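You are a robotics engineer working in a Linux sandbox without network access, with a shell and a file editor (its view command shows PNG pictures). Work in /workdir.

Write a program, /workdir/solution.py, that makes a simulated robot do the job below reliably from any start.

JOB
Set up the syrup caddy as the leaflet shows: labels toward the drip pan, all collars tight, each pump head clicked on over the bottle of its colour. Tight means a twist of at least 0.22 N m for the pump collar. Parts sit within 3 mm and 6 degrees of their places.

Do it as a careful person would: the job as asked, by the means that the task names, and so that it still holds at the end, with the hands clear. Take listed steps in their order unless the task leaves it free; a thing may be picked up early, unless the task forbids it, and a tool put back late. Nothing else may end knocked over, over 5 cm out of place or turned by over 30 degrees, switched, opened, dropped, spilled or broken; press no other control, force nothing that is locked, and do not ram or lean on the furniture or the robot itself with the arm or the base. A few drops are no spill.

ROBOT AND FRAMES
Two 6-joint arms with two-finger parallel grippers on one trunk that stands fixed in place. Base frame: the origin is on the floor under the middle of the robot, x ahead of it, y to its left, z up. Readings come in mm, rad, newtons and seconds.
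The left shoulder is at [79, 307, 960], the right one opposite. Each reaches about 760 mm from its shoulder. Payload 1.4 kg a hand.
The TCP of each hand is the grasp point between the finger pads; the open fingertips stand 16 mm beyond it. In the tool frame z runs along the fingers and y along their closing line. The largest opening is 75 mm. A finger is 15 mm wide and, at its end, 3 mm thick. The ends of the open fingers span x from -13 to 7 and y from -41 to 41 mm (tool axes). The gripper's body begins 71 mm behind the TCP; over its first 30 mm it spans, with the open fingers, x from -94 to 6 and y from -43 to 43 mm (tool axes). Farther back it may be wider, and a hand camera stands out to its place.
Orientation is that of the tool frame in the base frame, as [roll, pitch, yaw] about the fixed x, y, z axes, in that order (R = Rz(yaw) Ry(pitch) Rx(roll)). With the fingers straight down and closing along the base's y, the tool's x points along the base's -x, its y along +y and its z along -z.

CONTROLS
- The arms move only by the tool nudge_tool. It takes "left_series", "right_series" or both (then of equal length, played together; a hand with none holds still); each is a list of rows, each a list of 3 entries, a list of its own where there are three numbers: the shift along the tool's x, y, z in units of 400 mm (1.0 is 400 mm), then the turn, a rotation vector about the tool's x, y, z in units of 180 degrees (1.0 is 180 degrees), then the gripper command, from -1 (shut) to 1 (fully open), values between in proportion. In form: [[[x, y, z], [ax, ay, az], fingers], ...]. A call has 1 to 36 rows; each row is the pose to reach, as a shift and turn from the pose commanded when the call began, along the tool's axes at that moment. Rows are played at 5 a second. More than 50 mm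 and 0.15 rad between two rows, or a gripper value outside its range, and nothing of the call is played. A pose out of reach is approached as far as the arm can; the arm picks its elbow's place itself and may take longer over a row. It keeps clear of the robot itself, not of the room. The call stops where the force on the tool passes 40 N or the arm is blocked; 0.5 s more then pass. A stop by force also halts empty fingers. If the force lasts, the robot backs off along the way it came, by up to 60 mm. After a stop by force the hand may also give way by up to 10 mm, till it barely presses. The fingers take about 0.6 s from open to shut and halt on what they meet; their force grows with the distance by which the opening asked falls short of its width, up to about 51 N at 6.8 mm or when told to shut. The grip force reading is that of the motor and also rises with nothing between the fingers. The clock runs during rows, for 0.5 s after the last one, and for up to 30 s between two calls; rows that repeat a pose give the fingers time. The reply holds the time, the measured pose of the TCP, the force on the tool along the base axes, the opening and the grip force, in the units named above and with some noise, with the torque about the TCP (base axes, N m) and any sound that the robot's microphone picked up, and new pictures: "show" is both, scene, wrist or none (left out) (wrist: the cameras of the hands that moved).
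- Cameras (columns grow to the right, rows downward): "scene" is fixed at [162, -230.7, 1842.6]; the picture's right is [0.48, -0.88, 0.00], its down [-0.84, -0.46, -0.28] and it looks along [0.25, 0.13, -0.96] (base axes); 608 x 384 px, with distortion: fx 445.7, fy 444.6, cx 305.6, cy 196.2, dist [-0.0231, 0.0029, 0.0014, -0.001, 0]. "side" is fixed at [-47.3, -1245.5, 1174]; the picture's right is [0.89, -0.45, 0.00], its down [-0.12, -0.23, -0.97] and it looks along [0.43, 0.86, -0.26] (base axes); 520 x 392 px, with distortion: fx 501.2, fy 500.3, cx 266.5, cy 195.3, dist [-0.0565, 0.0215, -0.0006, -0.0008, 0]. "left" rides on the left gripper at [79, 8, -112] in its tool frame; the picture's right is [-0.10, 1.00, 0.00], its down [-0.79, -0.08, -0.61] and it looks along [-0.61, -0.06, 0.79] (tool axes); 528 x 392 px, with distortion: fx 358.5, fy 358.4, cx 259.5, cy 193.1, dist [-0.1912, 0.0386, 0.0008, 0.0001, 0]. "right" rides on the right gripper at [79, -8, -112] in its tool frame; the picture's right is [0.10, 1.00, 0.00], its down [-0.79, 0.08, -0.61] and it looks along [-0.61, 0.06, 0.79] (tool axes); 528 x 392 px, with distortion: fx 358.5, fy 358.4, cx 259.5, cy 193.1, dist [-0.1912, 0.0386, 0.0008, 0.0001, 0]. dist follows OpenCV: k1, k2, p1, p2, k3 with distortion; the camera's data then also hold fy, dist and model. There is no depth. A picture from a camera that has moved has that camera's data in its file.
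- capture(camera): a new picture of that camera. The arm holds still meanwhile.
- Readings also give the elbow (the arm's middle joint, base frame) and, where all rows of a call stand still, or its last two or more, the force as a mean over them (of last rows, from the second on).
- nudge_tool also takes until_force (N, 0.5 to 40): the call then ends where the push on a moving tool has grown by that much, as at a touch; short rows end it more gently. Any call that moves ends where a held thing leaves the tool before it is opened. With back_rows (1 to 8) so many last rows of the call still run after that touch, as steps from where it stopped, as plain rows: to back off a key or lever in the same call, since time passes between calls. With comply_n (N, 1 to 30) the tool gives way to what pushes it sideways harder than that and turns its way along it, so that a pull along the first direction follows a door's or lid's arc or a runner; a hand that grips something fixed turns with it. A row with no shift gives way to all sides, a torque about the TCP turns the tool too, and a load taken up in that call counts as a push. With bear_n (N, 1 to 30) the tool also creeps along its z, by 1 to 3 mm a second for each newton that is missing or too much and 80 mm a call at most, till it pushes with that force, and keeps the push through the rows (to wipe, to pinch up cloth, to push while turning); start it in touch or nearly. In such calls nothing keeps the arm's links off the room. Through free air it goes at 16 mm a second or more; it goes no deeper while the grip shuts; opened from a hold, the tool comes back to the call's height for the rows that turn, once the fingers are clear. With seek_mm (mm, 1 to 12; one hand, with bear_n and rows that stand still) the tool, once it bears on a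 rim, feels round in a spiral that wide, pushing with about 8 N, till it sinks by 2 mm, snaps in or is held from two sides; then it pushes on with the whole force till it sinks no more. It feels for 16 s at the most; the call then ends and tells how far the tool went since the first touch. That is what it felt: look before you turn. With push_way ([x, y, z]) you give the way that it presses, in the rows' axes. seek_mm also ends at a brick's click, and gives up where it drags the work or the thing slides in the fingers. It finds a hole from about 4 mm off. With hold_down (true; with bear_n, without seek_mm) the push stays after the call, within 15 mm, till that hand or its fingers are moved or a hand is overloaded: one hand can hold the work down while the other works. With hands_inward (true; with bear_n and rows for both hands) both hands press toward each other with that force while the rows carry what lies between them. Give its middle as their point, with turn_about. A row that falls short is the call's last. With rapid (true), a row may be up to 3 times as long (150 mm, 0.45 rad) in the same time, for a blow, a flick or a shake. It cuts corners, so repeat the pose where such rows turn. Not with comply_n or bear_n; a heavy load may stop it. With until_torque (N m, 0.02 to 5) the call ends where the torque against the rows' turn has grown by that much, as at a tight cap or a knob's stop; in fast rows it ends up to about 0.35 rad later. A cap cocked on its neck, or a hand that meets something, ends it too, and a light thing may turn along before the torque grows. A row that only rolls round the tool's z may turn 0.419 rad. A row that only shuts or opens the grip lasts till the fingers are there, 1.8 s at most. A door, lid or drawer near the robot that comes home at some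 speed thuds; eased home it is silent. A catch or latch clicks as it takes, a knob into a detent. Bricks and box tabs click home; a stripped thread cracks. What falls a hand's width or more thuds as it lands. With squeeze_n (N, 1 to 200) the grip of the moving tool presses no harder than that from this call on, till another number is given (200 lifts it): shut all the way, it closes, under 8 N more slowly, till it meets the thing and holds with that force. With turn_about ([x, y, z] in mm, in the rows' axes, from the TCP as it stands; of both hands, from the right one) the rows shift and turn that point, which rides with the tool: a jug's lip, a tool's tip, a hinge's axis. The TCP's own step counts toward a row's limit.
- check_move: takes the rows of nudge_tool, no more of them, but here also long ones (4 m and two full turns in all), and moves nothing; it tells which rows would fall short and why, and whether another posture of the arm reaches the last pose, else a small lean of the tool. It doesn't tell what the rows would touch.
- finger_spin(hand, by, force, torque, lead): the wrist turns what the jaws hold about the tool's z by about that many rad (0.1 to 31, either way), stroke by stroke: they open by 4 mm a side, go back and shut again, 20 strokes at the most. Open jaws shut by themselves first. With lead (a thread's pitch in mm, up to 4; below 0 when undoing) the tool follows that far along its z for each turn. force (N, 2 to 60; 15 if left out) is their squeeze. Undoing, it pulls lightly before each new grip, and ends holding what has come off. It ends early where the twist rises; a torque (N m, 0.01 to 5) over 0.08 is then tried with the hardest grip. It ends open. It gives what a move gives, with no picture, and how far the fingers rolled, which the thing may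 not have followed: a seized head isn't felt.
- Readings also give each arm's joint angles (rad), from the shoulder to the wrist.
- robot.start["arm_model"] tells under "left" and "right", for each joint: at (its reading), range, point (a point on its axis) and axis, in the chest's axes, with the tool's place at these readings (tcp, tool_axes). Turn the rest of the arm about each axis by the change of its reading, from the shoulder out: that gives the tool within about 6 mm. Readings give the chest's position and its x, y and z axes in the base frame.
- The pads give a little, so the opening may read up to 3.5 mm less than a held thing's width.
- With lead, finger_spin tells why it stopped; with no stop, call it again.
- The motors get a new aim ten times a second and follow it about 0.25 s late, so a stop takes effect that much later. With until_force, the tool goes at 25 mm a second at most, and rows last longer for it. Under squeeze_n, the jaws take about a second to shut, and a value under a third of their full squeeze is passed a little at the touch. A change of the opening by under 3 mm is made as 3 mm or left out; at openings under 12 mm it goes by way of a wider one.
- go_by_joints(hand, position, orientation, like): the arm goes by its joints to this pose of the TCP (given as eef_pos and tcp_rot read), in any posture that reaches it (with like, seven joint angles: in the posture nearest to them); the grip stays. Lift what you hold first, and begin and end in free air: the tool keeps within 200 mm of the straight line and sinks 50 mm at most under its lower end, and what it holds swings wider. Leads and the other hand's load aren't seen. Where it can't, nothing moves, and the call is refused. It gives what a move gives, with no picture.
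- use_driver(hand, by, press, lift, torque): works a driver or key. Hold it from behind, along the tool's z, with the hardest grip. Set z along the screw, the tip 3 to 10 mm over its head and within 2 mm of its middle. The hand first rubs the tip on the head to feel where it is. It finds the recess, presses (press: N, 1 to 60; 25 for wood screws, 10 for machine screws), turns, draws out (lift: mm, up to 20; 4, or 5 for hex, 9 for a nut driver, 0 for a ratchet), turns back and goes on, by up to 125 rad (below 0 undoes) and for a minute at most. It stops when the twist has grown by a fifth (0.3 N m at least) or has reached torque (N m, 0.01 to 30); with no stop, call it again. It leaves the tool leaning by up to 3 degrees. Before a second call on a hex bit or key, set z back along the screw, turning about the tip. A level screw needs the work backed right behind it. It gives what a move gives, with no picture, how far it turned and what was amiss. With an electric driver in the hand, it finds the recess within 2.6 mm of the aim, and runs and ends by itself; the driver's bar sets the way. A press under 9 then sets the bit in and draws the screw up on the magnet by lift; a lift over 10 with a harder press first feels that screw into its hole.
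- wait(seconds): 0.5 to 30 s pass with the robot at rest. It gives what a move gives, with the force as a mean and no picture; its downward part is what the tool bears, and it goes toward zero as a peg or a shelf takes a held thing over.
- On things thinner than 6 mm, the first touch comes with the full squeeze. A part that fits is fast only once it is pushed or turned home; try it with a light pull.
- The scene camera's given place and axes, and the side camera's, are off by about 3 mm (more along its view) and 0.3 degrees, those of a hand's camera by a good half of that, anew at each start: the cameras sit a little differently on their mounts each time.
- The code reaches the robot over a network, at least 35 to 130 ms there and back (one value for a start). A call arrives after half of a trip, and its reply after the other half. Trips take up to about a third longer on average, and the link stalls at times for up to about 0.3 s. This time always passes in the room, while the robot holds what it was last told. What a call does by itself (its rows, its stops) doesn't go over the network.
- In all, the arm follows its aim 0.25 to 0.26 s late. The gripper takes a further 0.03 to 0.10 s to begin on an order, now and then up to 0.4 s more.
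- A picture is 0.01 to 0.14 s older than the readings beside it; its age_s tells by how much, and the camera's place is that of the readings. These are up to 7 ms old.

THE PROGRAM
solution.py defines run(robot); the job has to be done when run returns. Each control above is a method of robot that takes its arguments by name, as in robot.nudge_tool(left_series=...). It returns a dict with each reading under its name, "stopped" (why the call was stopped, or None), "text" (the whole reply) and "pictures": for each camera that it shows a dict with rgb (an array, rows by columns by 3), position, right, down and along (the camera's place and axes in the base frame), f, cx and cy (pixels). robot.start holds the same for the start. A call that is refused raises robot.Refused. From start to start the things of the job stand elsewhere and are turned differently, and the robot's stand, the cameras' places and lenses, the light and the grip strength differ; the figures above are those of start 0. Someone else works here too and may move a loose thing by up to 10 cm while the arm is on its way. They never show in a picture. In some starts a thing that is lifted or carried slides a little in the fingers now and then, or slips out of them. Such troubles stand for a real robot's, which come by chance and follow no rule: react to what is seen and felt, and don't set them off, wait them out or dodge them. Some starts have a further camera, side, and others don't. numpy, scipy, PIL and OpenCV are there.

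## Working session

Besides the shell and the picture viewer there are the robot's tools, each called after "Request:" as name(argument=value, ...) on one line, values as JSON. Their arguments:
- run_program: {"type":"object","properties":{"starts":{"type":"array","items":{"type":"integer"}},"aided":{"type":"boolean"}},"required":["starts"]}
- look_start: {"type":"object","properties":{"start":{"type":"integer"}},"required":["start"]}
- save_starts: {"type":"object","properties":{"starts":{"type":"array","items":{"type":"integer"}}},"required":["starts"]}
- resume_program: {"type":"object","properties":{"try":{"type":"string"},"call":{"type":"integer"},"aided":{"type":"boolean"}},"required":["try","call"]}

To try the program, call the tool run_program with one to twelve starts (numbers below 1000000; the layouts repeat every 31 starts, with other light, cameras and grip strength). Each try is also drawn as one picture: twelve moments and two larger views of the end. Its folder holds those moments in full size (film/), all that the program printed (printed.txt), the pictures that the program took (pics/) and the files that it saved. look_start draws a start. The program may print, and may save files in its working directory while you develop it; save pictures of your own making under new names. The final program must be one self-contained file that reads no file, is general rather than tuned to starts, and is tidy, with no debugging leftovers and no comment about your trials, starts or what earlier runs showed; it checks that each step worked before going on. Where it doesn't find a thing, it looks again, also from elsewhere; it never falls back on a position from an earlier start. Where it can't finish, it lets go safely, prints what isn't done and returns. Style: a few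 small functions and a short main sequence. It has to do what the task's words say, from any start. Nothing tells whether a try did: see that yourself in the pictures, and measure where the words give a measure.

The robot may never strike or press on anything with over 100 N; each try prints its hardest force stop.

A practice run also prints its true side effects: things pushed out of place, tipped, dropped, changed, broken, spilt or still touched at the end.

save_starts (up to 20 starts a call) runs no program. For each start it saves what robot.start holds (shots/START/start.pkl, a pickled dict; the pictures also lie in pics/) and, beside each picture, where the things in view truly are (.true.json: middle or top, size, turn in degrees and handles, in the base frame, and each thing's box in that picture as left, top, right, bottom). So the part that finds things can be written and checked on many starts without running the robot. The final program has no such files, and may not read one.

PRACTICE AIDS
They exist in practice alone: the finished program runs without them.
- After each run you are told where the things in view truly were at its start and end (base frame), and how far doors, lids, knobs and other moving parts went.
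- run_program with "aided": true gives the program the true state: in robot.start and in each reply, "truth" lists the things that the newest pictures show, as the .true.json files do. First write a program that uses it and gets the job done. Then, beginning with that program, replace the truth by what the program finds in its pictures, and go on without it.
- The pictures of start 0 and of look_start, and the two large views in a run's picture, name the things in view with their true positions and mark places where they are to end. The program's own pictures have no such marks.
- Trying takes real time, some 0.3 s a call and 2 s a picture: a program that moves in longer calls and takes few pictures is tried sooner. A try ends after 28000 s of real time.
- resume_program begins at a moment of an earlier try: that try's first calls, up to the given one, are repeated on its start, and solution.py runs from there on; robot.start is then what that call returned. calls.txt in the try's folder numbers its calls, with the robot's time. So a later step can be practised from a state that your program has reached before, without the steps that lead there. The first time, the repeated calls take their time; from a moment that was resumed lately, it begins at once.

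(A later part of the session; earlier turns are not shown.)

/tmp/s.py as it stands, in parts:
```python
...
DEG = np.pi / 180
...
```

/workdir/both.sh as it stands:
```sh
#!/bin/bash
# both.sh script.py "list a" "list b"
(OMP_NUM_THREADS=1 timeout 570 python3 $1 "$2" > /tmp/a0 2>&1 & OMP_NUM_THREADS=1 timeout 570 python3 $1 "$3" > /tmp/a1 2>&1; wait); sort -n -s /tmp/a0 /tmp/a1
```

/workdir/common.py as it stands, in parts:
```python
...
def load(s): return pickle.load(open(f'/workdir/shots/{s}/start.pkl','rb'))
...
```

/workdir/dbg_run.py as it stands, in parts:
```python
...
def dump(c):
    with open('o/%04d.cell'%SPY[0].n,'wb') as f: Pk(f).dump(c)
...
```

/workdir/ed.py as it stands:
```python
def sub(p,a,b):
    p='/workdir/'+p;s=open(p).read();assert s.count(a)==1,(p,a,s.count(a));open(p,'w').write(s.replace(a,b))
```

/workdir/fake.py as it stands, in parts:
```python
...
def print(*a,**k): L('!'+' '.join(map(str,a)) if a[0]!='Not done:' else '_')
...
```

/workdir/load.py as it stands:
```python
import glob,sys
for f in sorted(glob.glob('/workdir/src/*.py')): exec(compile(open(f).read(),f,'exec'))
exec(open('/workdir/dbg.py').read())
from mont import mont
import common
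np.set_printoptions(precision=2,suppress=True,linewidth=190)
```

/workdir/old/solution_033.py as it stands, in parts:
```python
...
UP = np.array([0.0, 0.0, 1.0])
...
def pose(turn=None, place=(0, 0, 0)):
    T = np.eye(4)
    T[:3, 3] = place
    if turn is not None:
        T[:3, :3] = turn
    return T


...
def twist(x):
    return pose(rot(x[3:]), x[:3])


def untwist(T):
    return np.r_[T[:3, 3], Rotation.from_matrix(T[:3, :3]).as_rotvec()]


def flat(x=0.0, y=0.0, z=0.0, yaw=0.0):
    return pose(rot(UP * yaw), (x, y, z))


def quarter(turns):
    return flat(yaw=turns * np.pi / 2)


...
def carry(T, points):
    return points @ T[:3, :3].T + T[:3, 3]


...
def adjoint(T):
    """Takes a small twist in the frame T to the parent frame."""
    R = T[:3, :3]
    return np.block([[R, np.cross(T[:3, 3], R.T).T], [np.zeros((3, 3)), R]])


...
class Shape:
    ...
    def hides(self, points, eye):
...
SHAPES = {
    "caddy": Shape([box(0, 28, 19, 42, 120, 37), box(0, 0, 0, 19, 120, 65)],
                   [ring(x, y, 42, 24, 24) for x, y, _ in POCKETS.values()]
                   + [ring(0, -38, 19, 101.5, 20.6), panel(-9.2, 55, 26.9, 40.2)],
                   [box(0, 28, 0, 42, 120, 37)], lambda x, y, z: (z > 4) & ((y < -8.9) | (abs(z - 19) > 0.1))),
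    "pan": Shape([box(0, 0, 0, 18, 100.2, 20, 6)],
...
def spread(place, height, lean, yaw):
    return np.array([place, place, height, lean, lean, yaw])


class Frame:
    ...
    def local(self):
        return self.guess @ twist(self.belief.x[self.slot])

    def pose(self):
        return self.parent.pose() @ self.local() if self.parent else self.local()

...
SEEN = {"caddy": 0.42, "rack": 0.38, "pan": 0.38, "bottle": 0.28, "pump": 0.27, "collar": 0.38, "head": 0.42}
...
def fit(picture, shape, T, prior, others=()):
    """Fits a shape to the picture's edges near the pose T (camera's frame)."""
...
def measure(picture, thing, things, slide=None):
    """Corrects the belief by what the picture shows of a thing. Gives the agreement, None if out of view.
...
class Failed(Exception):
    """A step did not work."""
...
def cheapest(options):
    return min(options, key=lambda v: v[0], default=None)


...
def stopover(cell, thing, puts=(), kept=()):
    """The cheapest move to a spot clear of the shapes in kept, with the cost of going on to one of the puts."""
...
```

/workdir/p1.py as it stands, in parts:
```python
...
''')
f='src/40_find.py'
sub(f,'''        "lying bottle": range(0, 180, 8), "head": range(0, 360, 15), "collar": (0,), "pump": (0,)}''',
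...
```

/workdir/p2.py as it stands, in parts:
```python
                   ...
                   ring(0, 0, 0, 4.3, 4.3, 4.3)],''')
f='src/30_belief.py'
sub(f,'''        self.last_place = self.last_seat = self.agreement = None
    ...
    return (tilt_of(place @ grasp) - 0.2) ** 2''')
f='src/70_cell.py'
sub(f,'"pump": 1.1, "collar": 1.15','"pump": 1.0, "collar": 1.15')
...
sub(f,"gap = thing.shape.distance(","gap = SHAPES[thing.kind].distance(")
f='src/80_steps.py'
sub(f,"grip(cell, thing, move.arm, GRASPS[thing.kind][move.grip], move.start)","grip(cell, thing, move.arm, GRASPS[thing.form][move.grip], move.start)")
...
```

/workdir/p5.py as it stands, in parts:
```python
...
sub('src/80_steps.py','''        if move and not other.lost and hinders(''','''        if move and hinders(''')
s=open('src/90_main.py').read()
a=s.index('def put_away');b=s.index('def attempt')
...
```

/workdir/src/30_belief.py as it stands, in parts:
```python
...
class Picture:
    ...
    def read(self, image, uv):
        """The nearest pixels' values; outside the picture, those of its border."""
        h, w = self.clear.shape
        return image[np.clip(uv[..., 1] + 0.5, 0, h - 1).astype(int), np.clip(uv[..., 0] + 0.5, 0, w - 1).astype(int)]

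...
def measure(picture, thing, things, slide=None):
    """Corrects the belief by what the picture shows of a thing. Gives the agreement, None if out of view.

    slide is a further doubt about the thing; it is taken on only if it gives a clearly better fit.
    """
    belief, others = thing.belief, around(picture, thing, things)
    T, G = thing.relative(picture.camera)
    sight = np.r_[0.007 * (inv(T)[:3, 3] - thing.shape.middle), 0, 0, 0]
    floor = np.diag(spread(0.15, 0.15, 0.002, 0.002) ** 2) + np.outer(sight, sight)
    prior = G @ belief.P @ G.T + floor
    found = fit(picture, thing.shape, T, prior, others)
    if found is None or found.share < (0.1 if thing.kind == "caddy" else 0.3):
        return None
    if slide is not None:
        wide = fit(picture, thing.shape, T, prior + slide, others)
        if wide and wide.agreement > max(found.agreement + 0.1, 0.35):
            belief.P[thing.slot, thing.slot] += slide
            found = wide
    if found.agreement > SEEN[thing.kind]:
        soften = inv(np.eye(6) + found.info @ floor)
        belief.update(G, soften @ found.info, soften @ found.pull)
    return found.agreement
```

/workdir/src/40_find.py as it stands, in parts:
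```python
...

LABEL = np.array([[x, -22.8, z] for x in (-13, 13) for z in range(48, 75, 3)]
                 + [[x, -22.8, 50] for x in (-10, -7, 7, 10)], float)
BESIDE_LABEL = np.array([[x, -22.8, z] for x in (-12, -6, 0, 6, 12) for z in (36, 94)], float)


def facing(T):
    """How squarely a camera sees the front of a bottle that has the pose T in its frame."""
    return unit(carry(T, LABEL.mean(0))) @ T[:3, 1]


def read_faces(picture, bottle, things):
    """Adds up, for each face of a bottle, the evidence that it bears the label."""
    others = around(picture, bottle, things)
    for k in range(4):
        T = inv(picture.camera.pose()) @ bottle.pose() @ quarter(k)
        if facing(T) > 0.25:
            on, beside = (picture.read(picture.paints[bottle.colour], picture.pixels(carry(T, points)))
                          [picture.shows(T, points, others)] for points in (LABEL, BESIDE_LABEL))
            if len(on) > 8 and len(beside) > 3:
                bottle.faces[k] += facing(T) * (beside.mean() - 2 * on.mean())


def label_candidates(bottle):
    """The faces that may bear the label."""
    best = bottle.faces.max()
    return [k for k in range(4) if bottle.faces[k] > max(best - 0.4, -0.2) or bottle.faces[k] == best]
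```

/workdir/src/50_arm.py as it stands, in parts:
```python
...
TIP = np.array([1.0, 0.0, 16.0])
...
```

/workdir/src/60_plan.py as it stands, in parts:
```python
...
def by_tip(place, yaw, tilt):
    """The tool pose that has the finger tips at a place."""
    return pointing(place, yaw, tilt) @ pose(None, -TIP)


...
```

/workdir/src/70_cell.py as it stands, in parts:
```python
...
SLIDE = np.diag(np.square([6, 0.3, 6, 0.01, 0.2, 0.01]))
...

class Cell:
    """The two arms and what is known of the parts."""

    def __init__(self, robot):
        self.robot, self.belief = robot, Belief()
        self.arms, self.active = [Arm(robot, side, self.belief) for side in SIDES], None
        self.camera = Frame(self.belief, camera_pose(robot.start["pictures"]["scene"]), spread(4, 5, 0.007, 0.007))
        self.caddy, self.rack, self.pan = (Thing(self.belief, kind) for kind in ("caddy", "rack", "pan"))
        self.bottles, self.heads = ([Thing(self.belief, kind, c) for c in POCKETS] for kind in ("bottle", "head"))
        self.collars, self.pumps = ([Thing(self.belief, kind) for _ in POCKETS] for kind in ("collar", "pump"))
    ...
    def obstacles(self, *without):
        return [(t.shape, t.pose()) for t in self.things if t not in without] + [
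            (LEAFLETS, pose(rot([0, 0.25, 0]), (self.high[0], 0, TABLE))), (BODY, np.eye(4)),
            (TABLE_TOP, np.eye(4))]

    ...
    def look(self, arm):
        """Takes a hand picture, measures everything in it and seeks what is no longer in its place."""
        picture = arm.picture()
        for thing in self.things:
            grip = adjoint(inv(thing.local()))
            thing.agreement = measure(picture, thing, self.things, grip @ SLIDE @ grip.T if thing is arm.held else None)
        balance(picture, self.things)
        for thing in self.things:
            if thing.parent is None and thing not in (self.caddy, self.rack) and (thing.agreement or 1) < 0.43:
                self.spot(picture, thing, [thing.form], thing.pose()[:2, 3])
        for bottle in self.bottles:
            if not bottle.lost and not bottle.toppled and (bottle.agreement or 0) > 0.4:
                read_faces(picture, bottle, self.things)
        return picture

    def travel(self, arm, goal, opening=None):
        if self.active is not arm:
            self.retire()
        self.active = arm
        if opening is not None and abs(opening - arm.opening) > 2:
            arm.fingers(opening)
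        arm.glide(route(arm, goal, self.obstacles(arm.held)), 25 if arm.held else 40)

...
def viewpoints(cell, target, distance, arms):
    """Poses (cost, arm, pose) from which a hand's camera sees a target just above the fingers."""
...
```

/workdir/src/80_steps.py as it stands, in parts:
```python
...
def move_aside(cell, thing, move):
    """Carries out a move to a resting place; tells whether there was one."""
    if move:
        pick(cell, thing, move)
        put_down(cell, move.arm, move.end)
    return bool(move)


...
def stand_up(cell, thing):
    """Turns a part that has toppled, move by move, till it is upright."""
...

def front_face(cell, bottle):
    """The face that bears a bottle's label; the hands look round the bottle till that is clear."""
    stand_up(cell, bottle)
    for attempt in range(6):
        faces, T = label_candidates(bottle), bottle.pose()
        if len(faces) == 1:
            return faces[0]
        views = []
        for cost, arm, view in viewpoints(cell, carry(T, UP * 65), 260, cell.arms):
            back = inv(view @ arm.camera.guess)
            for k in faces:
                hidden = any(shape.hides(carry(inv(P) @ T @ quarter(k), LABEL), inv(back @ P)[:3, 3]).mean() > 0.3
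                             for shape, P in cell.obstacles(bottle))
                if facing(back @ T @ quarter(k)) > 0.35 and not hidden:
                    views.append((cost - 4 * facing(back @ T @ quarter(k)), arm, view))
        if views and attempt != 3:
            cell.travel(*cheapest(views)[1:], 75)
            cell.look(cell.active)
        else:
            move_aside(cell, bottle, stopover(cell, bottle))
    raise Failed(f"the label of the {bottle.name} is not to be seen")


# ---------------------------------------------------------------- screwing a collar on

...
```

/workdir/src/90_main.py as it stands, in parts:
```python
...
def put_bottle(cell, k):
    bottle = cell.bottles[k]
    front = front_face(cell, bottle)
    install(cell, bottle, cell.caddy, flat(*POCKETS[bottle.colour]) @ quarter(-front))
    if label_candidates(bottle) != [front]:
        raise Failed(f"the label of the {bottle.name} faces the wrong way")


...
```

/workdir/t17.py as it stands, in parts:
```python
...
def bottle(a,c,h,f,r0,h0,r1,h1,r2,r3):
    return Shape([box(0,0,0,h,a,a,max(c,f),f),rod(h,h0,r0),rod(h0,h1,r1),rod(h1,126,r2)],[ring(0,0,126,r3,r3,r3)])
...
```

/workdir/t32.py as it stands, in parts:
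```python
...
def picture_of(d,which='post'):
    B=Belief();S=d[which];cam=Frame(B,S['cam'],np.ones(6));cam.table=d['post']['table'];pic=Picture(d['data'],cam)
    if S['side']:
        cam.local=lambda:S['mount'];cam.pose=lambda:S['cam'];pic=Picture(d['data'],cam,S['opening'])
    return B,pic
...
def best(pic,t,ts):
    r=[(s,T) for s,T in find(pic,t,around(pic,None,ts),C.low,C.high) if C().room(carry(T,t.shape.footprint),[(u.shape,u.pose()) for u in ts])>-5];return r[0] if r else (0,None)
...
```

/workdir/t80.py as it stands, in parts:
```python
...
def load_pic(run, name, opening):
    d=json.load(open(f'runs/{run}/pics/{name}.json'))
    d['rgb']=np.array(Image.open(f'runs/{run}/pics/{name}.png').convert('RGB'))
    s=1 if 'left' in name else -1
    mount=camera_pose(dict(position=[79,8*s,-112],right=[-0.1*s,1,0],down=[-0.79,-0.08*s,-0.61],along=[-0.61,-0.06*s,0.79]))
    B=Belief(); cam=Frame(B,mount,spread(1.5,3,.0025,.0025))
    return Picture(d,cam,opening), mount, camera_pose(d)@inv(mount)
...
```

```bash
cd /workdir && md5sum solution.py && cat > t82.py <<'EOF'
import pickle,numpy as np,cv2
D=sum((pickle.load(open('/tmp/faces%d.pkl'%k,'rb')) for k in (0,1)),[])
XS,ZS=np.arange(-21,21.1,1.5),np.arange(28,102.1,2)
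if __name__=='__main__':
    rows=[]
    for wrong in (0,1):
        row=[]
        for c in ('yellow','red','blue'):
            for lab in (1,0):
                S=[d for d in D if d['wrong']==wrong and d['colour']==c and d['label']==lab and d['facing']>.4]
                m=sum(d['paint'].astype(float)*d['seen'] for d in S)/np.maximum(sum(d['seen'].astype(float) for d in S),1)
                print(wrong,c,lab,len(S))
                row.append(cv2.copyMakeBorder(cv2.resize((m[::-1]*255).astype(np.uint8),None,fx=6,fy=8,interpolation=cv2.INTER_NEAREST),3,3,3,3,cv2.BORDER_CONSTANT,value=128))
        rows.append(np.hstack(row))
    cv2.imwrite('view/a.png',np.vstack(rows))
    S=[d for d in D if not d['wrong']]
    dy=np.abs([d['dy'] for d in S]);print('yaw error pct',np.percentile(dy,[50,90,99,99.9,100]), (dy>10).sum())
    S=[d for d in D if not d['wrong'] and d['label'] and d['facing']>.4]
    m=sum(d['paint'].astype(float)*d['seen'] for d in S)/np.maximum(sum(d['seen'].astype(float) for d in S),1)
    np.set_printoptions(linewidth=200)
    print('   ',XS[::2].astype(int))
    for z,r in list(zip(ZS,m))[::-1]: print(int(z),(r[::2]*100).round().astype(int))
EOF
python3 t82.py
```

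```text
86fae9f57908302e5767f852aff5b5bd  solution.py
0 yellow 1 353
0 yellow 0 880
0 red 1 445
0 red 0 731
0 blue 1 447
0 blue 0 815
1 yellow 1 437
1 yellow 0 845
1 red 1 476
1 red 0 773
1 blue 1 453
1 blue 0 807
yaw error pct [ 0.58505845  1.52058256  3.54961345 25.29130855 26.16114557] 11
    [-21 -18 -15 -12  -9  -6  -3   0   3   6   9  12  15  18  21]
102 [ 63 100 100  99  99  99 100  99 100 100  99 100 100 100  91]
100 [ 62 100 100 100 100 100 100 100 100 100 100 100 100  99  92]
98 [ 62 100 100 100 100 100 100 100 100 100 100 100 100 100  92]
96 [ 62 100 100 100 100 100 100 100 100 100 100 100 100 100  92]
94 [ 61 100 100 100 100 100 100 100 100 100 100 100 100 100  92]
92 [ 62 100 100 100 100 100 100 100 100 100 100 100 100 100  92]
90 [ 62 100 100 100 100 100 100 100 100 100 100 100 100 100  92]
88 [62 96 83 82 84 84 83 84 84 83 84 83 83 94 90]
86 [60 36  3  2  3  2  2  3  2  2  3  3  3 59 88]
84 [59 26  1  0  0  0  0  0  0  0  0  0  0 55 87]
82 [60 26  0  0  0  0  0  0  0  0  0  0  0 54 88]
80 [60 25  0  0  0  0  0  0  0  0  0  0  0 54 87]
78 [59 27  0  0  0  0  0  0  0  0  0  0  0 54 87]
76 [60 28  0  0  0  0  0  1  1  0  0  0  1 54 87]
74 [61 29  0  0  0  1 56 81 48  4  0  0  1 54 87]
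72 [62 30  0  0  1 80 99 99 98 67  3  0  1 53 87]
70 [ 62  31   0   0  13  99 100 100 100  98  10   0   1  52  87]
68 [ 62  30   0   0  59 100 100 100 100 100  38   1   1  53  87]
66 [ 62  30   0   0  77 100 100 100 100 100  58   1   1  53  87]
64 [ 62  30   0   0  64  99  99 100 100 100  39   0   1  53  86]
62 [ 62  30   0   0  27  98 100 100 100  99  11   0   1  53  86]
60 [ 62  30   0   0   4  79  99 100  99  74   1   0   1  52  86]
58 [62 31  0  0  0 16 72 90 69  7  0  0  1 53 86]
56 [62 31  0  0  0  0  7  9  5  0  0  0  1 51 86]
54 [63 30  0  0  0  0  0  0  0  0  0  0  1 52 86]
52 [63 30  1  0  0  0  0  0  0  0  0  0  1 52 85]
50 [63 31  1  0  0  0  0  0  0  0  0  0  1 52 85]
48 [63 35  2  1  1  1  1  1  1  1  1  1  2 58 86]
46 [63 71 48 47 48 47 47 44 47 46 47 47 49 84 87]
44 [65 96 94 94 95 94 95 95 95 95 95 94 95 96 88]
42 [ 66 100 100  99 100 100 100 100 100 100  99  99  99  99  89]
40 [ 67  99 100  99 100 100 100  99  99  99  99  99  99  99  88]
38 [ 66  99 100  99 100 100 100  99  99  99  99  99 100  99  88]
36 [ 68  99 100  99  99  99  99 100  99  99  99  99  99  99  87]
34 [ 76  99  99  99  99  99  99 100  99  99  99  99  99  99  87]
32 [ 83  99  99  99  99  99  99 100  99  99  99  99  99  98  86]
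30 [79 97 98 99 99 99 99 99 99 99 99 99 99 99 81]
28 [83 99 99 99 99 99 99 99 99 99 99 99 99 98 79]
```

View /workdir/view/a.png

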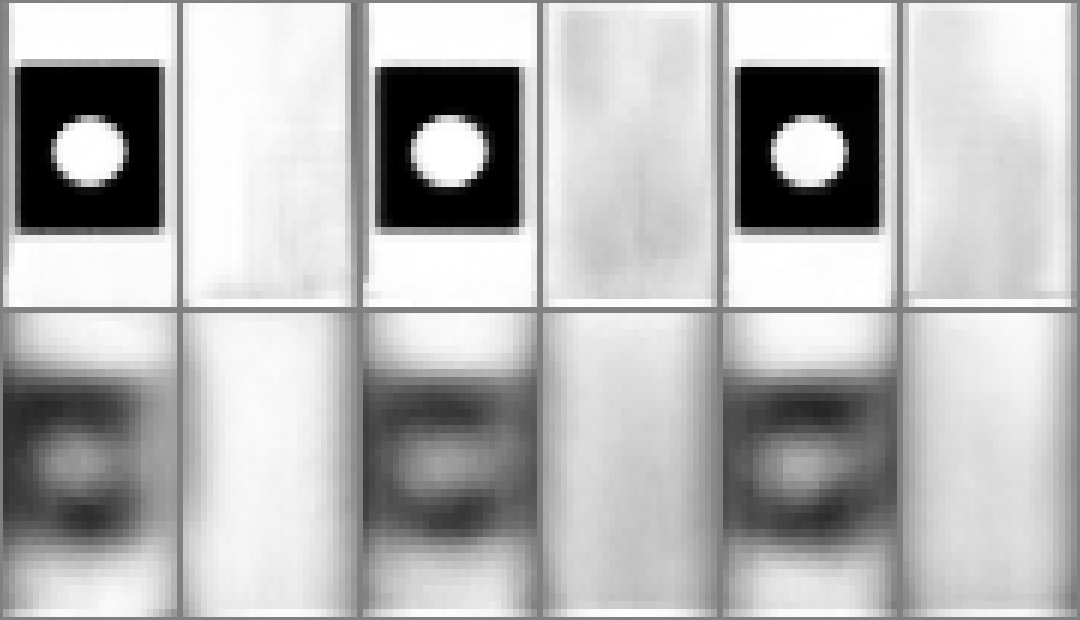

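```bash
cd /workdir && cat > t83.py <<'EOF'
from t82 import *
def idx(pts): return tuple(np.array([[np.abs(ZS-z).argmin(),np.abs(XS-x).argmin()] for x,z in pts]).T)
def band(v, low, high, soft): return np.clip(np.minimum(v - low, high - v) / soft + 0.5, 0, 1)
OLD=idx([(x,z) for x in (-13,13) for z in range(48,75,3)]+[(x,50) for x in (-10,-7,7,10)]),idx([(x,z) for x in (-12,-6,0,6,12) for z in (36,94)])
def pts(xs,zs): return idx([(x,z) for x in xs for z in zs])
RULES={'old':(OLD,lambda on,by:by-2*on)}
for nm,xs in (('x9',(-9,-4.5,0,4.5,9)),('x12',(-12,-6,0,6,12)),('x6',(-6,-3,0,3,6))):
    P=pts(xs,(50,54,78,82)),pts(xs,(36,96))
    RULES[nm+' lin']=(P,lambda on,by:by-2*on)
    RULES[nm+' dead']=(P,lambda on,by:band(by-on,0.6,9,0.4)-band(on,0.9,9,0.2))
    RULES[nm+' min']=(P,lambda on,by:max(by-on-0.3,0)/0.7-max(on-0.8,0)/0.2)
for name,((A,B),rule) in RULES.items():
    line=name.ljust(9)
    for wrong in (0,1):
        E={0:[],1:[]}
        for d in D:
            if d['wrong']!=wrong or d['facing']<.25: continue
            on,by=d['paint'][A][d['seen'][A]].astype(float),d['paint'][B][d['seen'][B]].astype(float)
            E[int(d['label'])].append(d['facing']*rule(on.mean(),by.mean()) if len(on)>8 and len(by)>3 else 0)
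        L,N=np.array(E[1]),np.array(E[0])
        line+=' | label: good %.2f bad(<-.2) %3d (<-.1) %3d; blank: good %.2f bad(>.4) %3d (>.2) %3d'%((L>.3).mean(),(L<-.2).sum(),(L<-.1).sum(),(N<-.2).mean(),(N>.4).sum(),(N>.2).sum())
    print(line)
print(len(L),len(N))
EOF
python3 t83.py
```

```text
old       | label: good 0.55 bad(<-.2)   2 (<-.1)   2; blank: good 0.72 bad(>.4)  11 (>.2)  23 | label: good 0.16 bad(<-.2) 373 (<-.1) 625; blank: good 0.63 bad(>.4)  10 (>.2)  67
x9 lin    | label: good 0.63 bad(<-.2)   0 (<-.1)   1; blank: good 0.74 bad(>.4)   0 (>.2)   8 | label: good 0.30 bad(<-.2) 365 (<-.1) 494; blank: good 0.72 bad(>.4)   1 (>.2)  10
x9 dead   | label: good 0.64 bad(<-.2)   0 (<-.1)   0; blank: good 0.61 bad(>.4)   0 (>.2)   9 | label: good 0.39 bad(<-.2)  52 (<-.1)  88; blank: good 0.57 bad(>.4)   3 (>.2)  17
x9 min    | label: good 0.62 bad(<-.2)   0 (<-.1)   0; blank: good 0.61 bad(>.4)   0 (>.2)   4 | label: good 0.33 bad(<-.2)  52 (<-.1)  88; blank: good 0.57 bad(>.4)   2 (>.2)  13
x12 lin   | label: good 0.62 bad(<-.2)   0 (<-.1)   0; blank: good 0.74 bad(>.4)   0 (>.2)   6 | label: good 0.25 bad(<-.2) 343 (<-.1) 490; blank: good 0.72 bad(>.4)   1 (>.2)   4
x12 dead  | label: good 0.63 bad(<-.2)   0 (<-.1)   0; blank: good 0.60 bad(>.4)   0 (>.2)   5 | label: good 0.35 bad(<-.2)  40 (<-.1)  74; blank: good 0.53 bad(>.4)   1 (>.2)   8
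x12 min   | label: good 0.62 bad(<-.2)   0 (<-.1)   0; blank: good 0.60 bad(>.4)   0 (>.2)   3 | label: good 0.30 bad(<-.2)  40 (<-.1)  74; blank: good 0.53 bad(>.4)   1 (>.2)   7
x6 lin    | label: good 0.63 bad(<-.2)   0 (<-.1)   0; blank: good 0.74 bad(>.4)   0 (>.2)  10 | label: good 0.33 bad(<-.2) 385 (<-.1) 520; blank: good 0.73 bad(>.4)   2 (>.2)  25
x6 dead   | label: good 0.65 bad(<-.2)   0 (<-.1)   0; blank: good 0.61 bad(>.4)   0 (>.2)  12 | label: good 0.42 bad(<-.2) 100 (<-.1) 143; blank: good 0.60 bad(>.4)   5 (>.2)  33
x6 min    | label: good 0.63 bad(<-.2)   0 (<-.1)   0; blank: good 0.61 bad(>.4)   0 (>.2)   8 | label: good 0.37 bad(<-.2) 100 (<-.1) 143; blank: good 0.60 bad(>.4)   3 (>.2)  26
2332 3440
```

```bash
cd /workdir && python3 - <<'EOF'
src=open('t83.py').read()
a=src.index("for nm,xs in");b=src.index("for name,((A")
new='''
P=pts((-12,-6,0,6,12),(50,54,78,82)),pts((-12,-6,0,6,12),(36,96))
RULES['min']=(P,lambda on,by:max(by-on-0.3,0)/0.7-max(on-0.8,0)/0.2)
RULES['pow4']=(P,lambda on,by:max(by-on,0)-on**4)
RULES['pow6']=(P,lambda on,by:max(by-on,0)-on**6)
RULES['sq4']=(P,lambda on,by:max(by-on,0)**2-on**4)
RULES['lin4']=(P,lambda on,by:by-on-on**4)
RULES['lin8']=(P,lambda on,by:by-on-on**8)
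RULES['min7']=(P,lambda on,by:max(by-on-0.3,0)/0.7-max(on-0.7,0)/0.3)
P=pts((-12,-6,0,6,12),(50,54,78,82)),pts((-12,-6,0,6,12),(36,40,94,98))
RULES['minB']=(P,lambda on,by:max(by-on-0.3,0)/0.7-max(on-0.8,0)/0.2)
RULES['pow6B']=(P,lambda on,by:max(by-on,0)-on**6)
'''
exec(src[:a]+new+src[b:])
EOF
```

```text
old       | label: good 0.55 bad(<-.2)   2 (<-.1)   2; blank: good 0.72 bad(>.4)  11 (>.2)  23 | label: good 0.16 bad(<-.2) 373 (<-.1) 625; blank: good 0.63 bad(>.4)  10 (>.2)  67
min       | label: good 0.62 bad(<-.2)   0 (<-.1)   0; blank: good 0.60 bad(>.4)   0 (>.2)   3 | label: good 0.30 bad(<-.2)  40 (<-.1)  74; blank: good 0.53 bad(>.4)   1 (>.2)   7
pow4      | label: good 0.62 bad(<-.2)   0 (<-.1)   0; blank: good 0.64 bad(>.4)   2 (>.2)  21 | label: good 0.35 bad(<-.2)  72 (<-.1) 173; blank: good 0.59 bad(>.4)   3 (>.2)  23
pow6      | label: good 0.62 bad(<-.2)   0 (<-.1)   0; blank: good 0.61 bad(>.4)   2 (>.2)  23 | label: good 0.35 bad(<-.2)  40 (<-.1) 111; blank: good 0.54 bad(>.4)   3 (>.2)  34
sq4       | label: good 0.61 bad(<-.2)   0 (<-.1)   0; blank: good 0.65 bad(>.4)   0 (>.2)   2 | label: good 0.26 bad(<-.2)  80 (<-.1) 206; blank: good 0.60 bad(>.4)   1 (>.2)   4
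lin4      | label: good 0.62 bad(<-.2)   0 (<-.1)   0; blank: good 0.65 bad(>.4)   2 (>.2)  21 | label: good 0.35 bad(<-.2) 131 (<-.1) 244; blank: good 0.60 bad(>.4)   3 (>.2)  23
lin8      | label: good 0.62 bad(<-.2)   0 (<-.1)   0; blank: good 0.60 bad(>.4)   2 (>.2)  24 | label: good 0.36 bad(<-.2)  57 (<-.1) 168; blank: good 0.53 bad(>.4)   3 (>.2)  38
min7      | label: good 0.62 bad(<-.2)   0 (<-.1)   0; blank: good 0.64 bad(>.4)   0 (>.2)   3 | label: good 0.30 bad(<-.2)  73 (<-.1) 148; blank: good 0.58 bad(>.4)   1 (>.2)   7
minB      | label: good 0.62 bad(<-.2)   0 (<-.1)   0; blank: good 0.60 bad(>.4)   0 (>.2)   1 | label: good 0.28 bad(<-.2)  40 (<-.1)  74; blank: good 0.53 bad(>.4)   1 (>.2)   5
pow6B     | label: good 0.63 bad(<-.2)   0 (<-.1)   0; blank: good 0.62 bad(>.4)   1 (>.2)  19 | label: good 0.34 bad(<-.2)  42 (<-.1) 113; blank: good 0.54 bad(>.4)   2 (>.2)  26
2332 3440
```

```bash
cd /workdir && cat ed.py && cat > p7.py <<'EOF'
from ed import sub
sub('src/40_find.py','''LABEL = np.array([[x, -22.8, z] for x in (-13, 13) for z in range(48, 75, 3)]
                 + [[x, -22.8, 50] for x in (-10, -7, 7, 10)], float)
BESIDE_LABEL = np.array([[x, -22.8, z] for x in (-12, -6, 0, 6, 12) for z in (36, 94)], float)
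''','''LABEL, BESIDE_LABEL = (np.array([[x, -22.8, z] for x in range(-12, 13, 6) for z in heights], float)
                       for heights in ((50, 54, 78, 82), (36, 40, 94, 98)))
BLANK = -0.2
''')
sub('src/40_find.py','''    """Adds up, for each face of a bottle, the evidence that it bears the label."""''',
 '''    """Adds up, for each face of a bottle, the evidence that it bears the label; starts afresh if all seem blank."""''')
sub('src/40_find.py','''                bottle.faces[k] += facing(T) * (beside.mean() - 2 * on.mean())
''','''                label, blank = (beside.mean() - on.mean() - 0.3) / 0.7, (on.mean() - 0.8) / 0.2
                bottle.faces[k] += facing(T) * (max(label, 0) - max(blank, 0))
    if bottle.faces.max() <= BLANK:
        bottle.faces = np.zeros(4)
''')
sub('src/40_find.py','''    best = bottle.faces.max()
    return [k for k in range(4) if bottle.faces[k] > max(best - 0.4, -0.2) or bottle.faces[k] == best]
''','''    return [k for k in range(4) if bottle.faces[k] > max(bottle.faces.max() - 0.4, BLANK)]
''')
a=open('src/80_steps.py').read();i=a.index('def front_face');j=a.index('# ---------------------------------------------------------------- screwing')
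sub('src/80_steps.py',a[i:j],'''def view_faces(cell, bottle, faces):
    """Has a hand look at one of these faces of a bottle; tells whether a hand could."""
    T, views = bottle.pose(), []
    for cost, arm, view in viewpoints(cell, carry(T, UP * 65), 260, cell.arms):
        back = inv(view @ arm.camera.guess)
        for k in faces:
            hidden = any(shape.hides(carry(inv(P) @ T @ quarter(k), LABEL), inv(back @ P)[:3, 3]).mean() > 0.3
                         for shape, P in cell.obstacles(bottle))
            if facing(back @ T @ quarter(k)) > 0.35 and not hidden:
                views.append((cost - 4 * facing(back @ T @ quarter(k)), arm, view))
    if views:
        cell.travel(*cheapest(views)[1:], 75)
        cell.look(cell.active)
    return bool(views)


def front_face(cell, bottle):
    """The face that bears a bottle's label; the hands look round the bottle, or move it, till that is clear."""
    stand_up(cell, bottle)
    for attempt in range(6):
        faces = label_candidates(bottle)
        if len(faces) == 1:
            return faces[0]
        if attempt == 3 or not view_faces(cell, bottle, faces):
            move_aside(cell, bottle, stopover(cell, bottle))
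    raise Failed(f"the label of the {bottle.name} is not to be seen")


''')
sub('src/90_main.py','''    if label_candidates(bottle) != [front]:
''','''    if bottle.faces[front] < 0.3:
        view_faces(cell, bottle, [front])
    if label_candidates(bottle) != [front]:
''')
sub('src/70_cell.py','''            grip = adjoint(inv(thing.local()))
            thing.agreement = measure(picture, thing, self.things, grip @ SLIDE @ grip.T if thing is arm.held else None)
''','''            thing.agreement = measure(picture, thing, self.things, slide_doubt(thing) if thing is arm.held else None)
''')
sub('src/70_cell.py','''class Cell:
''','''def slide_doubt(thing):
    """How a held part may have slid between the pads; a bottle may slide far along its length."""
    grip = adjoint(inv(thing.local()))
    return grip @ SLIDE @ grip.T + np.diag(np.square(spread(0, 15 * (thing.kind == "bottle"), 0, 0)))


class Cell:
''')
EOF
python3 p7.py && diff -r old/src_033 src | grep -c '^[<>]'
cat > t84.py <<'EOF'
"""held bottles: old against new slide search, with made-up slides"""
exec(open('/workdir/t32.py').read().split("class C")[0])
files=sorted(f for r in ('021','022') for f in glob.glob('runs/%s_*/o/*.pkl'%r))[int(sys.argv[1])::2]
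out=[]
for f in files:
    d=pickle.load(open(f,'rb'));S=d['post']
    held=[i for i,t in enumerate(S['things']) if t[3] and t[0]=='bottle' and (t[4] or 0)>.4]
    if not held: continue
    i=held[0];t=S['things'][i];B,pic=picture_of(d);back=inv(S['cam']);al=[(SHAPES[u[0]],back@u[2]) for k,u in enumerate(S['things']) if k!=i]
    row=[]
    for slid in (0,8,16,26):
        P=t[2]@flat(z=slid);T=back@P
        sight=np.r_[0.007*(inv(T)[:3,3]-SHAPES['bottle'].middle),0,0,0]
        prior=np.diag(spread(1.4,1.4,.015,.03)**2)+np.outer(sight,sight)
        grip=adjoint(inv(inv(S['tool'])@P));old=grip@SLIDE@grip.T
        found=fit(pic,SHAPES['squeezed bottle'],T,prior,al)
        for slide in (old,old+np.diag(spread(0,15,0,0)**2)):
            wide=fit(pic,SHAPES['squeezed bottle'],T,prior+slide,al);g=found
            if found and wide and wide.agreement>max(found.agreement+.1,.35): g=wide
            x=g.twist if g and g.agreement>SEEN['bottle'] else np.zeros(6)
            row.append(norm(untwist(inv(t[2])@P@twist(x))[:3]))
    out.append(row)
pickle.dump(out,open('/tmp/slide%s.pkl'%sys.argv[1],'wb'))
EOF
export OMP_NUM_THREADS=1; (timeout 560 python3 t84.py 0 & timeout 560 python3 t84.py 1; wait); python3 - <<'EOF'
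import pickle,numpy as np
R=np.array(sum((pickle.load(open('/tmp/slide%d.pkl'%k,'rb')) for k in (0,1)),[]));print(len(R))
print('slid 0 old/new, 8, 16, 26');print('err>3',(R>3).sum(0));print('err>6',(R>6).sum(0));print('max',R.max(0).round(1))
EOF
```

```text
def sub(p,a,b):
    p='/workdir/'+p;s=open(p).read();assert s.count(a)==1,(p,a,s.count(a));open(p,'w').write(s.replace(a,b))
60
107
slid 0 old/new, 8, 16, 26
err>3 [  0   0  13  13  83  86 107 106]
err>6 [  0   0   5   4  83  85 107 106]
max [ 2.1  2.1 12.4 12.4 18.6 18.6 37.  37.9]
```

```bash
cd /workdir && cat > t85.py <<'EOF'
"""held bottles: several starts, with made-up slides"""
exec(open('/workdir/t32.py').read().split("class C")[0])
files=sorted(f for r in ('019','021','022') for f in glob.glob('runs/%s_*/o/*.pkl'%r))[int(sys.argv[1])::2]
out=[]
for f in files:
    d=pickle.load(open(f,'rb'));S=d['post']
    held=[i for i,t in enumerate(S['things']) if t[3] and t[0]=='bottle' and (t[4] or 0)>.4]
    if not held: continue
    i=held[0];t=S['things'][i];B,pic=picture_of(d);back=inv(S['cam']);al=[(SHAPES[u[0]],back@u[2]) for k,u in enumerate(S['things']) if k!=i]
    row=[]
    for slid in (0,8,16,26):
        P=t[2]@flat(z=slid);T=back@P
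        sight=np.r_[0.007*(inv(T)[:3,3]-SHAPES['bottle'].middle),0,0,0]
        prior=np.diag(spread(1.4,1.4,.015,.03)**2)+np.outer(sight,sight)
        grip=adjoint(inv(inv(S['tool'])@P));old=grip@SLIDE@grip.T;r=[]
        for sunk,doubt in ((0,prior),(0,prior+old),(12,prior+old),(24,prior+old),(12,prior+np.diag(spread(0,5,0,0)**2)),(24,prior+np.diag(spread(0,5,0,0)**2))):
            g=fit(pic,SHAPES['squeezed bottle'],T@flat(z=-sunk),doubt,al)
            r.append((g.agreement,norm(untwist(inv(t[2])@P@flat(z=-sunk)@twist(g.twist))[:3])) if g else (0,99))
        row.append(r)
    out.append((f,row))
pickle.dump(out,open('/tmp/slide%s.pkl'%sys.argv[1],'wb'))
EOF
export OMP_NUM_THREADS=1; (timeout 570 python3 t85.py 0 & timeout 570 python3 t85.py 1; wait); cat > t86.py <<'EOF'
import pickle,numpy as np
D=sum((pickle.load(open('/tmp/slide%d.pkl'%k,'rb')) for k in (0,1)),[]);R=np.array([r for f,r in D]);print(R.shape)
for use in ([1],[1,2,3],[1,4,5],[1,3],[1,2,3,4,5]):
  for margin in (.1,.07,.05,.03):
    W=R[:,:,use];k=W[...,0].argmax(2);best=np.take_along_axis(W,k[...,None,None],2)[:,:,0]
    take=best[...,0]>np.maximum(R[:,:,0,0]+margin,.35);E=np.where(take,best[...,1],R[:,:,0,1])
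    print(use,margin,'err>3',(E>3).sum(0),'err>6',(E>6).sum(0),'max',E.max(0).round(1))
print('agreement right',np.percentile(R[:,0,0,0],[1,10,50,90]).round(2),'at slid 16/26',np.percentile(R[:,2,0,0],[1,10,50,90]).round(2),np.percentile(R[:,3,0,0],[1,10,50,90]).round(2))
EOF
python3 t86.py
```

```text
(183, 4, 6, 2)
[1] 0.1 err>3 [ 37  65 149 183] err>6 [  0   9 130 183] max [ 5.7 12.4 27.2 39.4]
[1] 0.07 err>3 [ 37  63 135 183] err>6 [  0   9 107 183] max [ 5.7 12.4 27.2 39.4]
[1] 0.05 err>3 [ 37  62 124 183] err>6 [  0  10  92 183] max [ 5.7 12.4 27.2 40.7]
[1] 0.03 err>3 [ 37  59 114 182] err>6 [  0   8  79 182] max [ 5.9 12.4 27.2 40.7]
[1, 2, 3] 0.1 err>3 [ 37  63  86 172] err>6 [  0   8  63 172] max [ 5.7 33.  27.2 39.4]
[1, 2, 3] 0.07 err>3 [ 37  59  68 160] err>6 [  0   8  31 158] max [ 5.7 34.  27.2 39.4]
[1, 2, 3] 0.05 err>3 [ 37  60  60 150] err>6 [  0   9  18 146] max [ 5.7 34.  27.2 40.7]
[1, 2, 3] 0.03 err>3 [ 37  57  58 136] err>6 [  0   8  16 131] max [ 5.9 34.  27.2 40.7]
[1, 4, 5] 0.1 err>3 [ 37  59  86 173] err>6 [  0   6  65 173] max [ 5.7 12.4 27.2 39.4]
[1, 4, 5] 0.07 err>3 [ 37  57  66 161] err>6 [  0   6  34 159] max [ 5.7 12.4 27.2 39.4]
[1, 4, 5] 0.05 err>3 [ 37  55  58 148] err>6 [  0   6  22 145] max [ 5.7 12.4 27.2 40.7]
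[1, 4, 5] 0.03 err>3 [ 37  52  55 137] err>6 [  0   3  17 133] max [ 5.9 12.4 27.2 40.7]
[1, 3] 0.1 err>3 [ 37  66 109 172] err>6 [  0   9  82 172] max [ 5.7 33.  27.2 39.4]
[1, 3] 0.07 err>3 [ 37  63  95 160] err>6 [  0   9  59 158] max [ 5.7 34.  27.2 39.4]
[1, 3] 0.05 err>3 [ 37  64  83 152] err>6 [  0  10  37 148] max [ 5.7 34.  27.2 40.7]
[1, 3] 0.03 err>3 [ 37  61  83 139] err>6 [  0  10  36 134] max [ 5.9 34.  27.2 40.7]
[1, 2, 3, 4, 5] 0.1 err>3 [ 37  60  81 172] err>6 [  0   7  60 172] max [ 5.7 33.  27.2 39.4]
[1, 2, 3, 4, 5] 0.07 err>3 [ 37  57  63 159] err>6 [  0   7  29 157] max [ 5.7 34.  27.2 39.4]
[1, 2, 3, 4, 5] 0.05 err>3 [ 37  57  56 145] err>6 [  0   8  18 141] max [ 5.7 34.  27.2 40.7]
[1, 2, 3, 4, 5] 0.03 err>3 [ 37  54  53 134] err>6 [  0   7  14 129] max [ 5.9 34.  27.2 40.7]
agreement right [0.47 0.52 0.58 0.63] at slid 16/26 [0.25 0.39 0.46 0.54] [0.4  0.49 0.6  0.68]
```

```bash
cd /workdir && cat > t87.py <<'EOF'
exec(open('/workdir/t80.py').read().split("if __name__")[0])
rng=np.random.default_rng(1)
for name,true in [('192_right',101),('211_right',87),('233_right',75.8)]:
    pic,mount,tool=load_pic('033_start226',name,43);res={}
    for trial in range(8):
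        T=inv(by_tip((rng.normal()-1,rng.normal()*.5+1.3,74+rng.normal()*1.5),0,16.5*DEG));g=adjoint(inv(T));C=inv(mount)@T
        prior=np.diag(spread(1.4,1.4,.015,.03)**2);old=g@SLIDE@g.T
        found=fit(pic,SHAPES['squeezed bottle'],C,prior)
        for key,starts,doubt in (('old',[0],old),('s15',[0],old+np.diag(spread(0,15,0,0)**2)),('multi',[0,12,24],old),('mid',[12],old+np.diag(spread(0,10,0,0)**2))):
            w,s=max(((fit(pic,SHAPES['squeezed bottle'],C@flat(z=-s),prior+doubt),s) for s in starts),key=lambda v:v[0].agreement)
            if w.agreement<=max(found.agreement+.1,.35): w,s=found,0
            res.setdefault(key,[]).append('%d(%.2f)'%(carry(inv(T@flat(z=-s)@twist(w.twist)),TIP)[2],w.agreement))
    print(name,true)
    for k,v in res.items(): print('  ',k,*v)
EOF
python3 t87.py
```

```text
192_right 101
   old 75(0.38) 74(0.38) 74(0.38) 96(0.52) 97(0.51) 73(0.36) 97(0.51) 76(0.36)
   s15 75(0.38) 74(0.38) 97(0.49) 76(0.36) 74(0.38) 98(0.49) 97(0.47) 97(0.47)
   multi 100(0.61) 100(0.61) 101(0.62) 100(0.62) 100(0.61) 100(0.61) 100(0.61) 100(0.61)
   mid 101(0.60) 101(0.61) 101(0.61) 100(0.53) 101(0.60) 101(0.61) 102(0.60) 101(0.60)
211_right 87
   old 87(0.61) 86(0.60) 86(0.59) 87(0.61) 86(0.60) 86(0.60) 86(0.59) 87(0.62)
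   s15 88(0.61) 87(0.62) 86(0.55) 86(0.59) 86(0.55) 86(0.57) 87(0.56) 86(0.60)
   multi 88(0.61) 88(0.62) 88(0.62) 88(0.61) 88(0.62) 88(0.61) 88(0.62) 87(0.62)
   mid 88(0.61) 88(0.61) 87(0.61) 88(0.62) 88(0.62) 88(0.61) 88(0.61) 88(0.61)
233_right 75.8
   old 75(0.52) 74(0.51) 75(0.52) 74(0.51) 73(0.49) 74(0.52) 73(0.47) 73(0.51)
   s15 75(0.52) 74(0.51) 75(0.52) 74(0.51) 73(0.49) 74(0.52) 73(0.47) 73(0.51)
   multi 75(0.52) 74(0.51) 75(0.52) 74(0.51) 73(0.49) 74(0.52) 73(0.47) 73(0.51)
   mid 75(0.52) 74(0.51) 75(0.52) 74(0.51) 73(0.49) 74(0.52) 73(0.47) 73(0.51)
```

```bash
cd /workdir && cat > p8.py <<'EOF'
from ed import sub
sub('src/70_cell.py','''            thing.agreement = measure(picture, thing, self.things, slide_doubt(thing) if thing is arm.held else None)
''','''            grip = adjoint(inv(thing.local()))
            thing.agreement = measure(picture, thing, self.things, grip @ SLIDE @ grip.T if thing is arm.held else None)
''')
sub('src/70_cell.py','''def slide_doubt(thing):
    """How a held part may have slid between the pads; a bottle may slide far along its length."""
    grip = adjoint(inv(thing.local()))
    return grip @ SLIDE @ grip.T + np.diag(np.square(spread(0, 15 * (thing.kind == "bottle"), 0, 0)))


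''','')
sub('src/30_belief.py','''    slide is a further doubt about the thing; it is taken on only if it gives a clearly better fit.
''','''    slide is a further doubt about a held thing; it is taken on only if it gives a clearly better fit.
    A bottle may slide far, so it is sought lower down too.
''')
sub('src/30_belief.py','''        wide = fit(picture, thing.shape, T, prior + slide, others)
        if wide and wide.agreement > max(found.agreement + 0.1, 0.35):
            belief.P[thing.slot, thing.slot] += slide
            found = wide
''','''        sinkings = [flat(z=-depth) for depth in ((0, 12, 24) if thing.kind == "bottle" else (0,))]
        wide, sinking = max(((fit(picture, thing.shape, T @ S, prior + slide, others), S) for S in sinkings),
                            key=lambda v: v[0].agreement if v[0] else 0)
        if wide and wide.agreement > max(found.agreement + 0.1, 0.35):
            belief.P[thing.slot, thing.slot] += slide
            thing.guess, found = thing.guess @ sinking, wide
''')
EOF
python3 p8.py && diff -r old/src_033 src; awk 'length>120' src/*.py | wc -l; cat f.sh; grep -n "faces" fake.py
```

```text
diff -r old/src_033/30_belief.py src/30_belief.py
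260c260,261
<     slide is a further doubt about the thing; it is taken on only if it gives a clearly better fit.
---
>     slide is a further doubt about a held thing; it is taken on only if it gives a clearly better fit.
>     A bottle may slide far, so it is sought lower down too.
271c272,274
<         wide = fit(picture, thing.shape, T, prior + slide, others)
---
>         sinkings = [flat(z=-depth) for depth in ((0, 12, 24) if thing.kind == "bottle" else (0,))]
>         wide, sinking = max(((fit(picture, thing.shape, T @ S, prior + slide, others), S) for S in sinkings),
>                             key=lambda v: v[0].agreement if v[0] else 0)
274c277
<             found = wide
---
>             thing.guess, found = thing.guess @ sinking, wide
diff -r old/src_033/40_find.py src/40_find.py
127,129c127,129
< LABEL = np.array([[x, -22.8, z] for x in (-13, 13) for z in range(48, 75, 3)]
<                  + [[x, -22.8, 50] for x in (-10, -7, 7, 10)], float)
< BESIDE_LABEL = np.array([[x, -22.8, z] for x in (-12, -6, 0, 6, 12) for z in (36, 94)], float)
---
> LABEL, BESIDE_LABEL = (np.array([[x, -22.8, z] for x in range(-12, 13, 6) for z in heights], float)
>                        for heights in ((50, 54, 78, 82), (36, 40, 94, 98)))
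> BLANK = -0.2
138c138
<     """Adds up, for each face of a bottle, the evidence that it bears the label."""
---
>     """Adds up, for each face of a bottle, the evidence that it bears the label; starts afresh if all seem blank."""
146c146,149
<                 bottle.faces[k] += facing(T) * (beside.mean() - 2 * on.mean())
---
>                 label, blank = (beside.mean() - on.mean() - 0.3) / 0.7, (on.mean() - 0.8) / 0.2
>                 bottle.faces[k] += facing(T) * (max(label, 0) - max(blank, 0))
>     if bottle.faces.max() <= BLANK:
>         bottle.faces = np.zeros(4)
151,152c154
<     best = bottle.faces.max()
<     return [k for k in range(4) if bottle.faces[k] > max(best - 0.4, -0.2) or bottle.faces[k] == best]
---
>     return [k for k in range(4) if bottle.faces[k] > max(bottle.faces.max() - 0.4, BLANK)]
diff -r old/src_033/80_steps.py src/80_steps.py
323a324,339
> def view_faces(cell, bottle, faces):
>     """Has a hand look at one of these faces of a bottle; tells whether a hand could."""
>     T, views = bottle.pose(), []
>     for cost, arm, view in viewpoints(cell, carry(T, UP * 65), 260, cell.arms):
>         back = inv(view @ arm.camera.guess)
>         for k in faces:
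>             hidden = any(shape.hides(carry(inv(P) @ T @ quarter(k), LABEL), inv(back @ P)[:3, 3]).mean() > 0.3
>                          for shape, P in cell.obstacles(bottle))
>             if facing(back @ T @ quarter(k)) > 0.35 and not hidden:
>                 views.append((cost - 4 * facing(back @ T @ quarter(k)), arm, view))
>     if views:
>         cell.travel(*cheapest(views)[1:], 75)
>         cell.look(cell.active)
>     return bool(views)
> 
> 
325c341
<     """The face that bears a bottle's label; the hands look round the bottle till that is clear."""
---
>     """The face that bears a bottle's label; the hands look round the bottle, or move it, till that is clear."""
328c344
<         faces, T = label_candidates(bottle), bottle.pose()
---
>         faces = label_candidates(bottle)
331,342c347
<         views = []
<         for cost, arm, view in viewpoints(cell, carry(T, UP * 65), 260, cell.arms):
<             back = inv(view @ arm.camera.guess)
<             for k in faces:
<                 hidden = any(shape.hides(carry(inv(P) @ T @ quarter(k), LABEL), inv(back @ P)[:3, 3]).mean() > 0.3
<                              for shape, P in cell.obstacles(bottle))
<                 if facing(back @ T @ quarter(k)) > 0.35 and not hidden:
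<                     views.append((cost - 4 * facing(back @ T @ quarter(k)), arm, view))
<         if views and attempt != 3:
<             cell.travel(*cheapest(views)[1:], 75)
<             cell.look(cell.active)
<         else:
---
>         if attempt == 3 or not view_faces(cell, bottle, faces):
diff -r old/src_033/90_main.py src/90_main.py
12a13,14
>     if bottle.faces[front] < 0.3:
>         view_faces(cell, bottle, [front])
0
./both.sh fake.py "$1" "$2" | sed 's/ pu:r[23][05]//g; s/ co:[lr][123][05]//g; s/ he:r15//g; s/ he:l[123][05] v//g; s/ T[lr]1[05]\/\(1[6-9][0-9]\|2[0-9][0-9]\)//g; s/ bo:[lr][123][05]//g; s/ [ov]\b//g' | cut -c1-250
31:            if facing(T)>.25 and abs(p[0]/p[2])<.7 and -.55<p[1]/p[2]<.25 and p[2]>0 and not any(t.shape.hides(carry(inv(t.pose())@b.pose()@quarter(k),LABEL),inv(back@t.pose())[:3,3]).mean()>.5 for t in c.things if t is not b): b.faces[k]+=facing(T)*(1 if k==b.true else -1)
```

```bash
cd /workdir && export OMP_NUM_THREADS=1; timeout 575 ./f.sh "range(0,31,2)" "range(1,31,2)" | cut -c1-150
```

```text
0 931s 93p cpu15 pa:r10 DRAG[-45 -40] over5 Tr15/149
1 990s 100p cpu25 pa:r10 DRAG[-105   20] over0 pa:r10
2 997s 101p cpu19 pa:r15 DRAG[-90 -20] over9 DRAG[-30   0] over0
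3 955s 96p cpu17 pa:r20 DRAG[-120  -40] over0 Tr15/150 he:l15 he:l30(6)
4 920s 90p cpu15 pa:r10 DRAG[-60 -40] over6 Tr15/140
5 994s 102p cpu21 pa:r20 DRAG[-165  -20] over0
6 907s 89p cpu15 pa:r15 DRAG[-90   0] over0
7 996s 101p cpu30 pa:r20 DRAG[-150    0] over0 he:l15 he:l5
8 854s 83p cpu13 pa:r10 DRAG[-30   0] over0
9 932s 92p cpu16 pa:r10 DRAG[-45   0] over0
10 930s 92p cpu19 pa:l20 DRAG[-150  -40] over0 he:l15 he:l15
11 970s 98p cpu23 DRAG[-30 -60] over0 pa:r20 DRAG[-180    0] over0 Tr15/150
12 944s 94p cpu18 pa:r15 DRAG[-150  -60] over0
13 987s 98p cpu15 DRAG[-30   0] over0 pa:r20 DRAG[-60   0] over0
14 1060s 115p cpu24 DRAG[-30   0] over0 pa:r15 DRAG[-120    0] over0 bo:l45 Tr15/150
15 1081s 112p cpu22 DRAG[-30   0] over0 pa:r15 DRAG[-105  -40] over0 bo:l50
16 889s 86p cpu13 pa:r10 DRAG[-75   0] over0
17 903s 88p cpu14 pa:r15 DRAG[-90   0] over0
18 961s 94p cpu18 pa:r15 DRAG[-165    0] over0
19 944s 92p cpu14 pa:r15 DRAG[-105  -40] over2 Tr15/140
20 1033s 107p cpu22 DRAG[-45 -60] over0 pa:r25 DRAG[-165    0] over19 Tr20/130 he:l30(6) he:l15
21 986s 101p cpu20 pa:r15 DRAG[-60 -20] over0 pa:r25 DRAG[-45 -20] over0 he:l45
22 945s 93p cpu31 pa:r20 DRAG[-150   20] over3 Tl15/150 he:l15 he:l35(6) he:l10(11) he:r30
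23 929s 92p cpu15 pa:r15 DRAG[-120    0] over0
24 885s 90p cpu13 pa:r10 DRAG[-15 -20] over0 he:r10
25 957s 93p cpu15 pa:r20 DRAG[-150  -20] over0 he:r10
26 1058s 112p cpu22 pa:r30 DRAG[-120  -80] over28 bo:l5 pu:r40 Tl20/130 Tr20/130 he:l20(7) he:r20(9) he:r20(7)
27 997s 101p cpu19 pa:r15 DRAG[-60 -60] over0
28 988s 102p cpu21 pa:r10 DRAG[-30   0] over0 co:r45(7) he:l45
29 1028s 104p cpu26 pa:r15 DRAG[-75 -20] over0 pa:r15 co:l5 Tr15/150 he:l30(6)
30 916s 89p cpu12 pa:r10 DRAG[-30   0] over0
```

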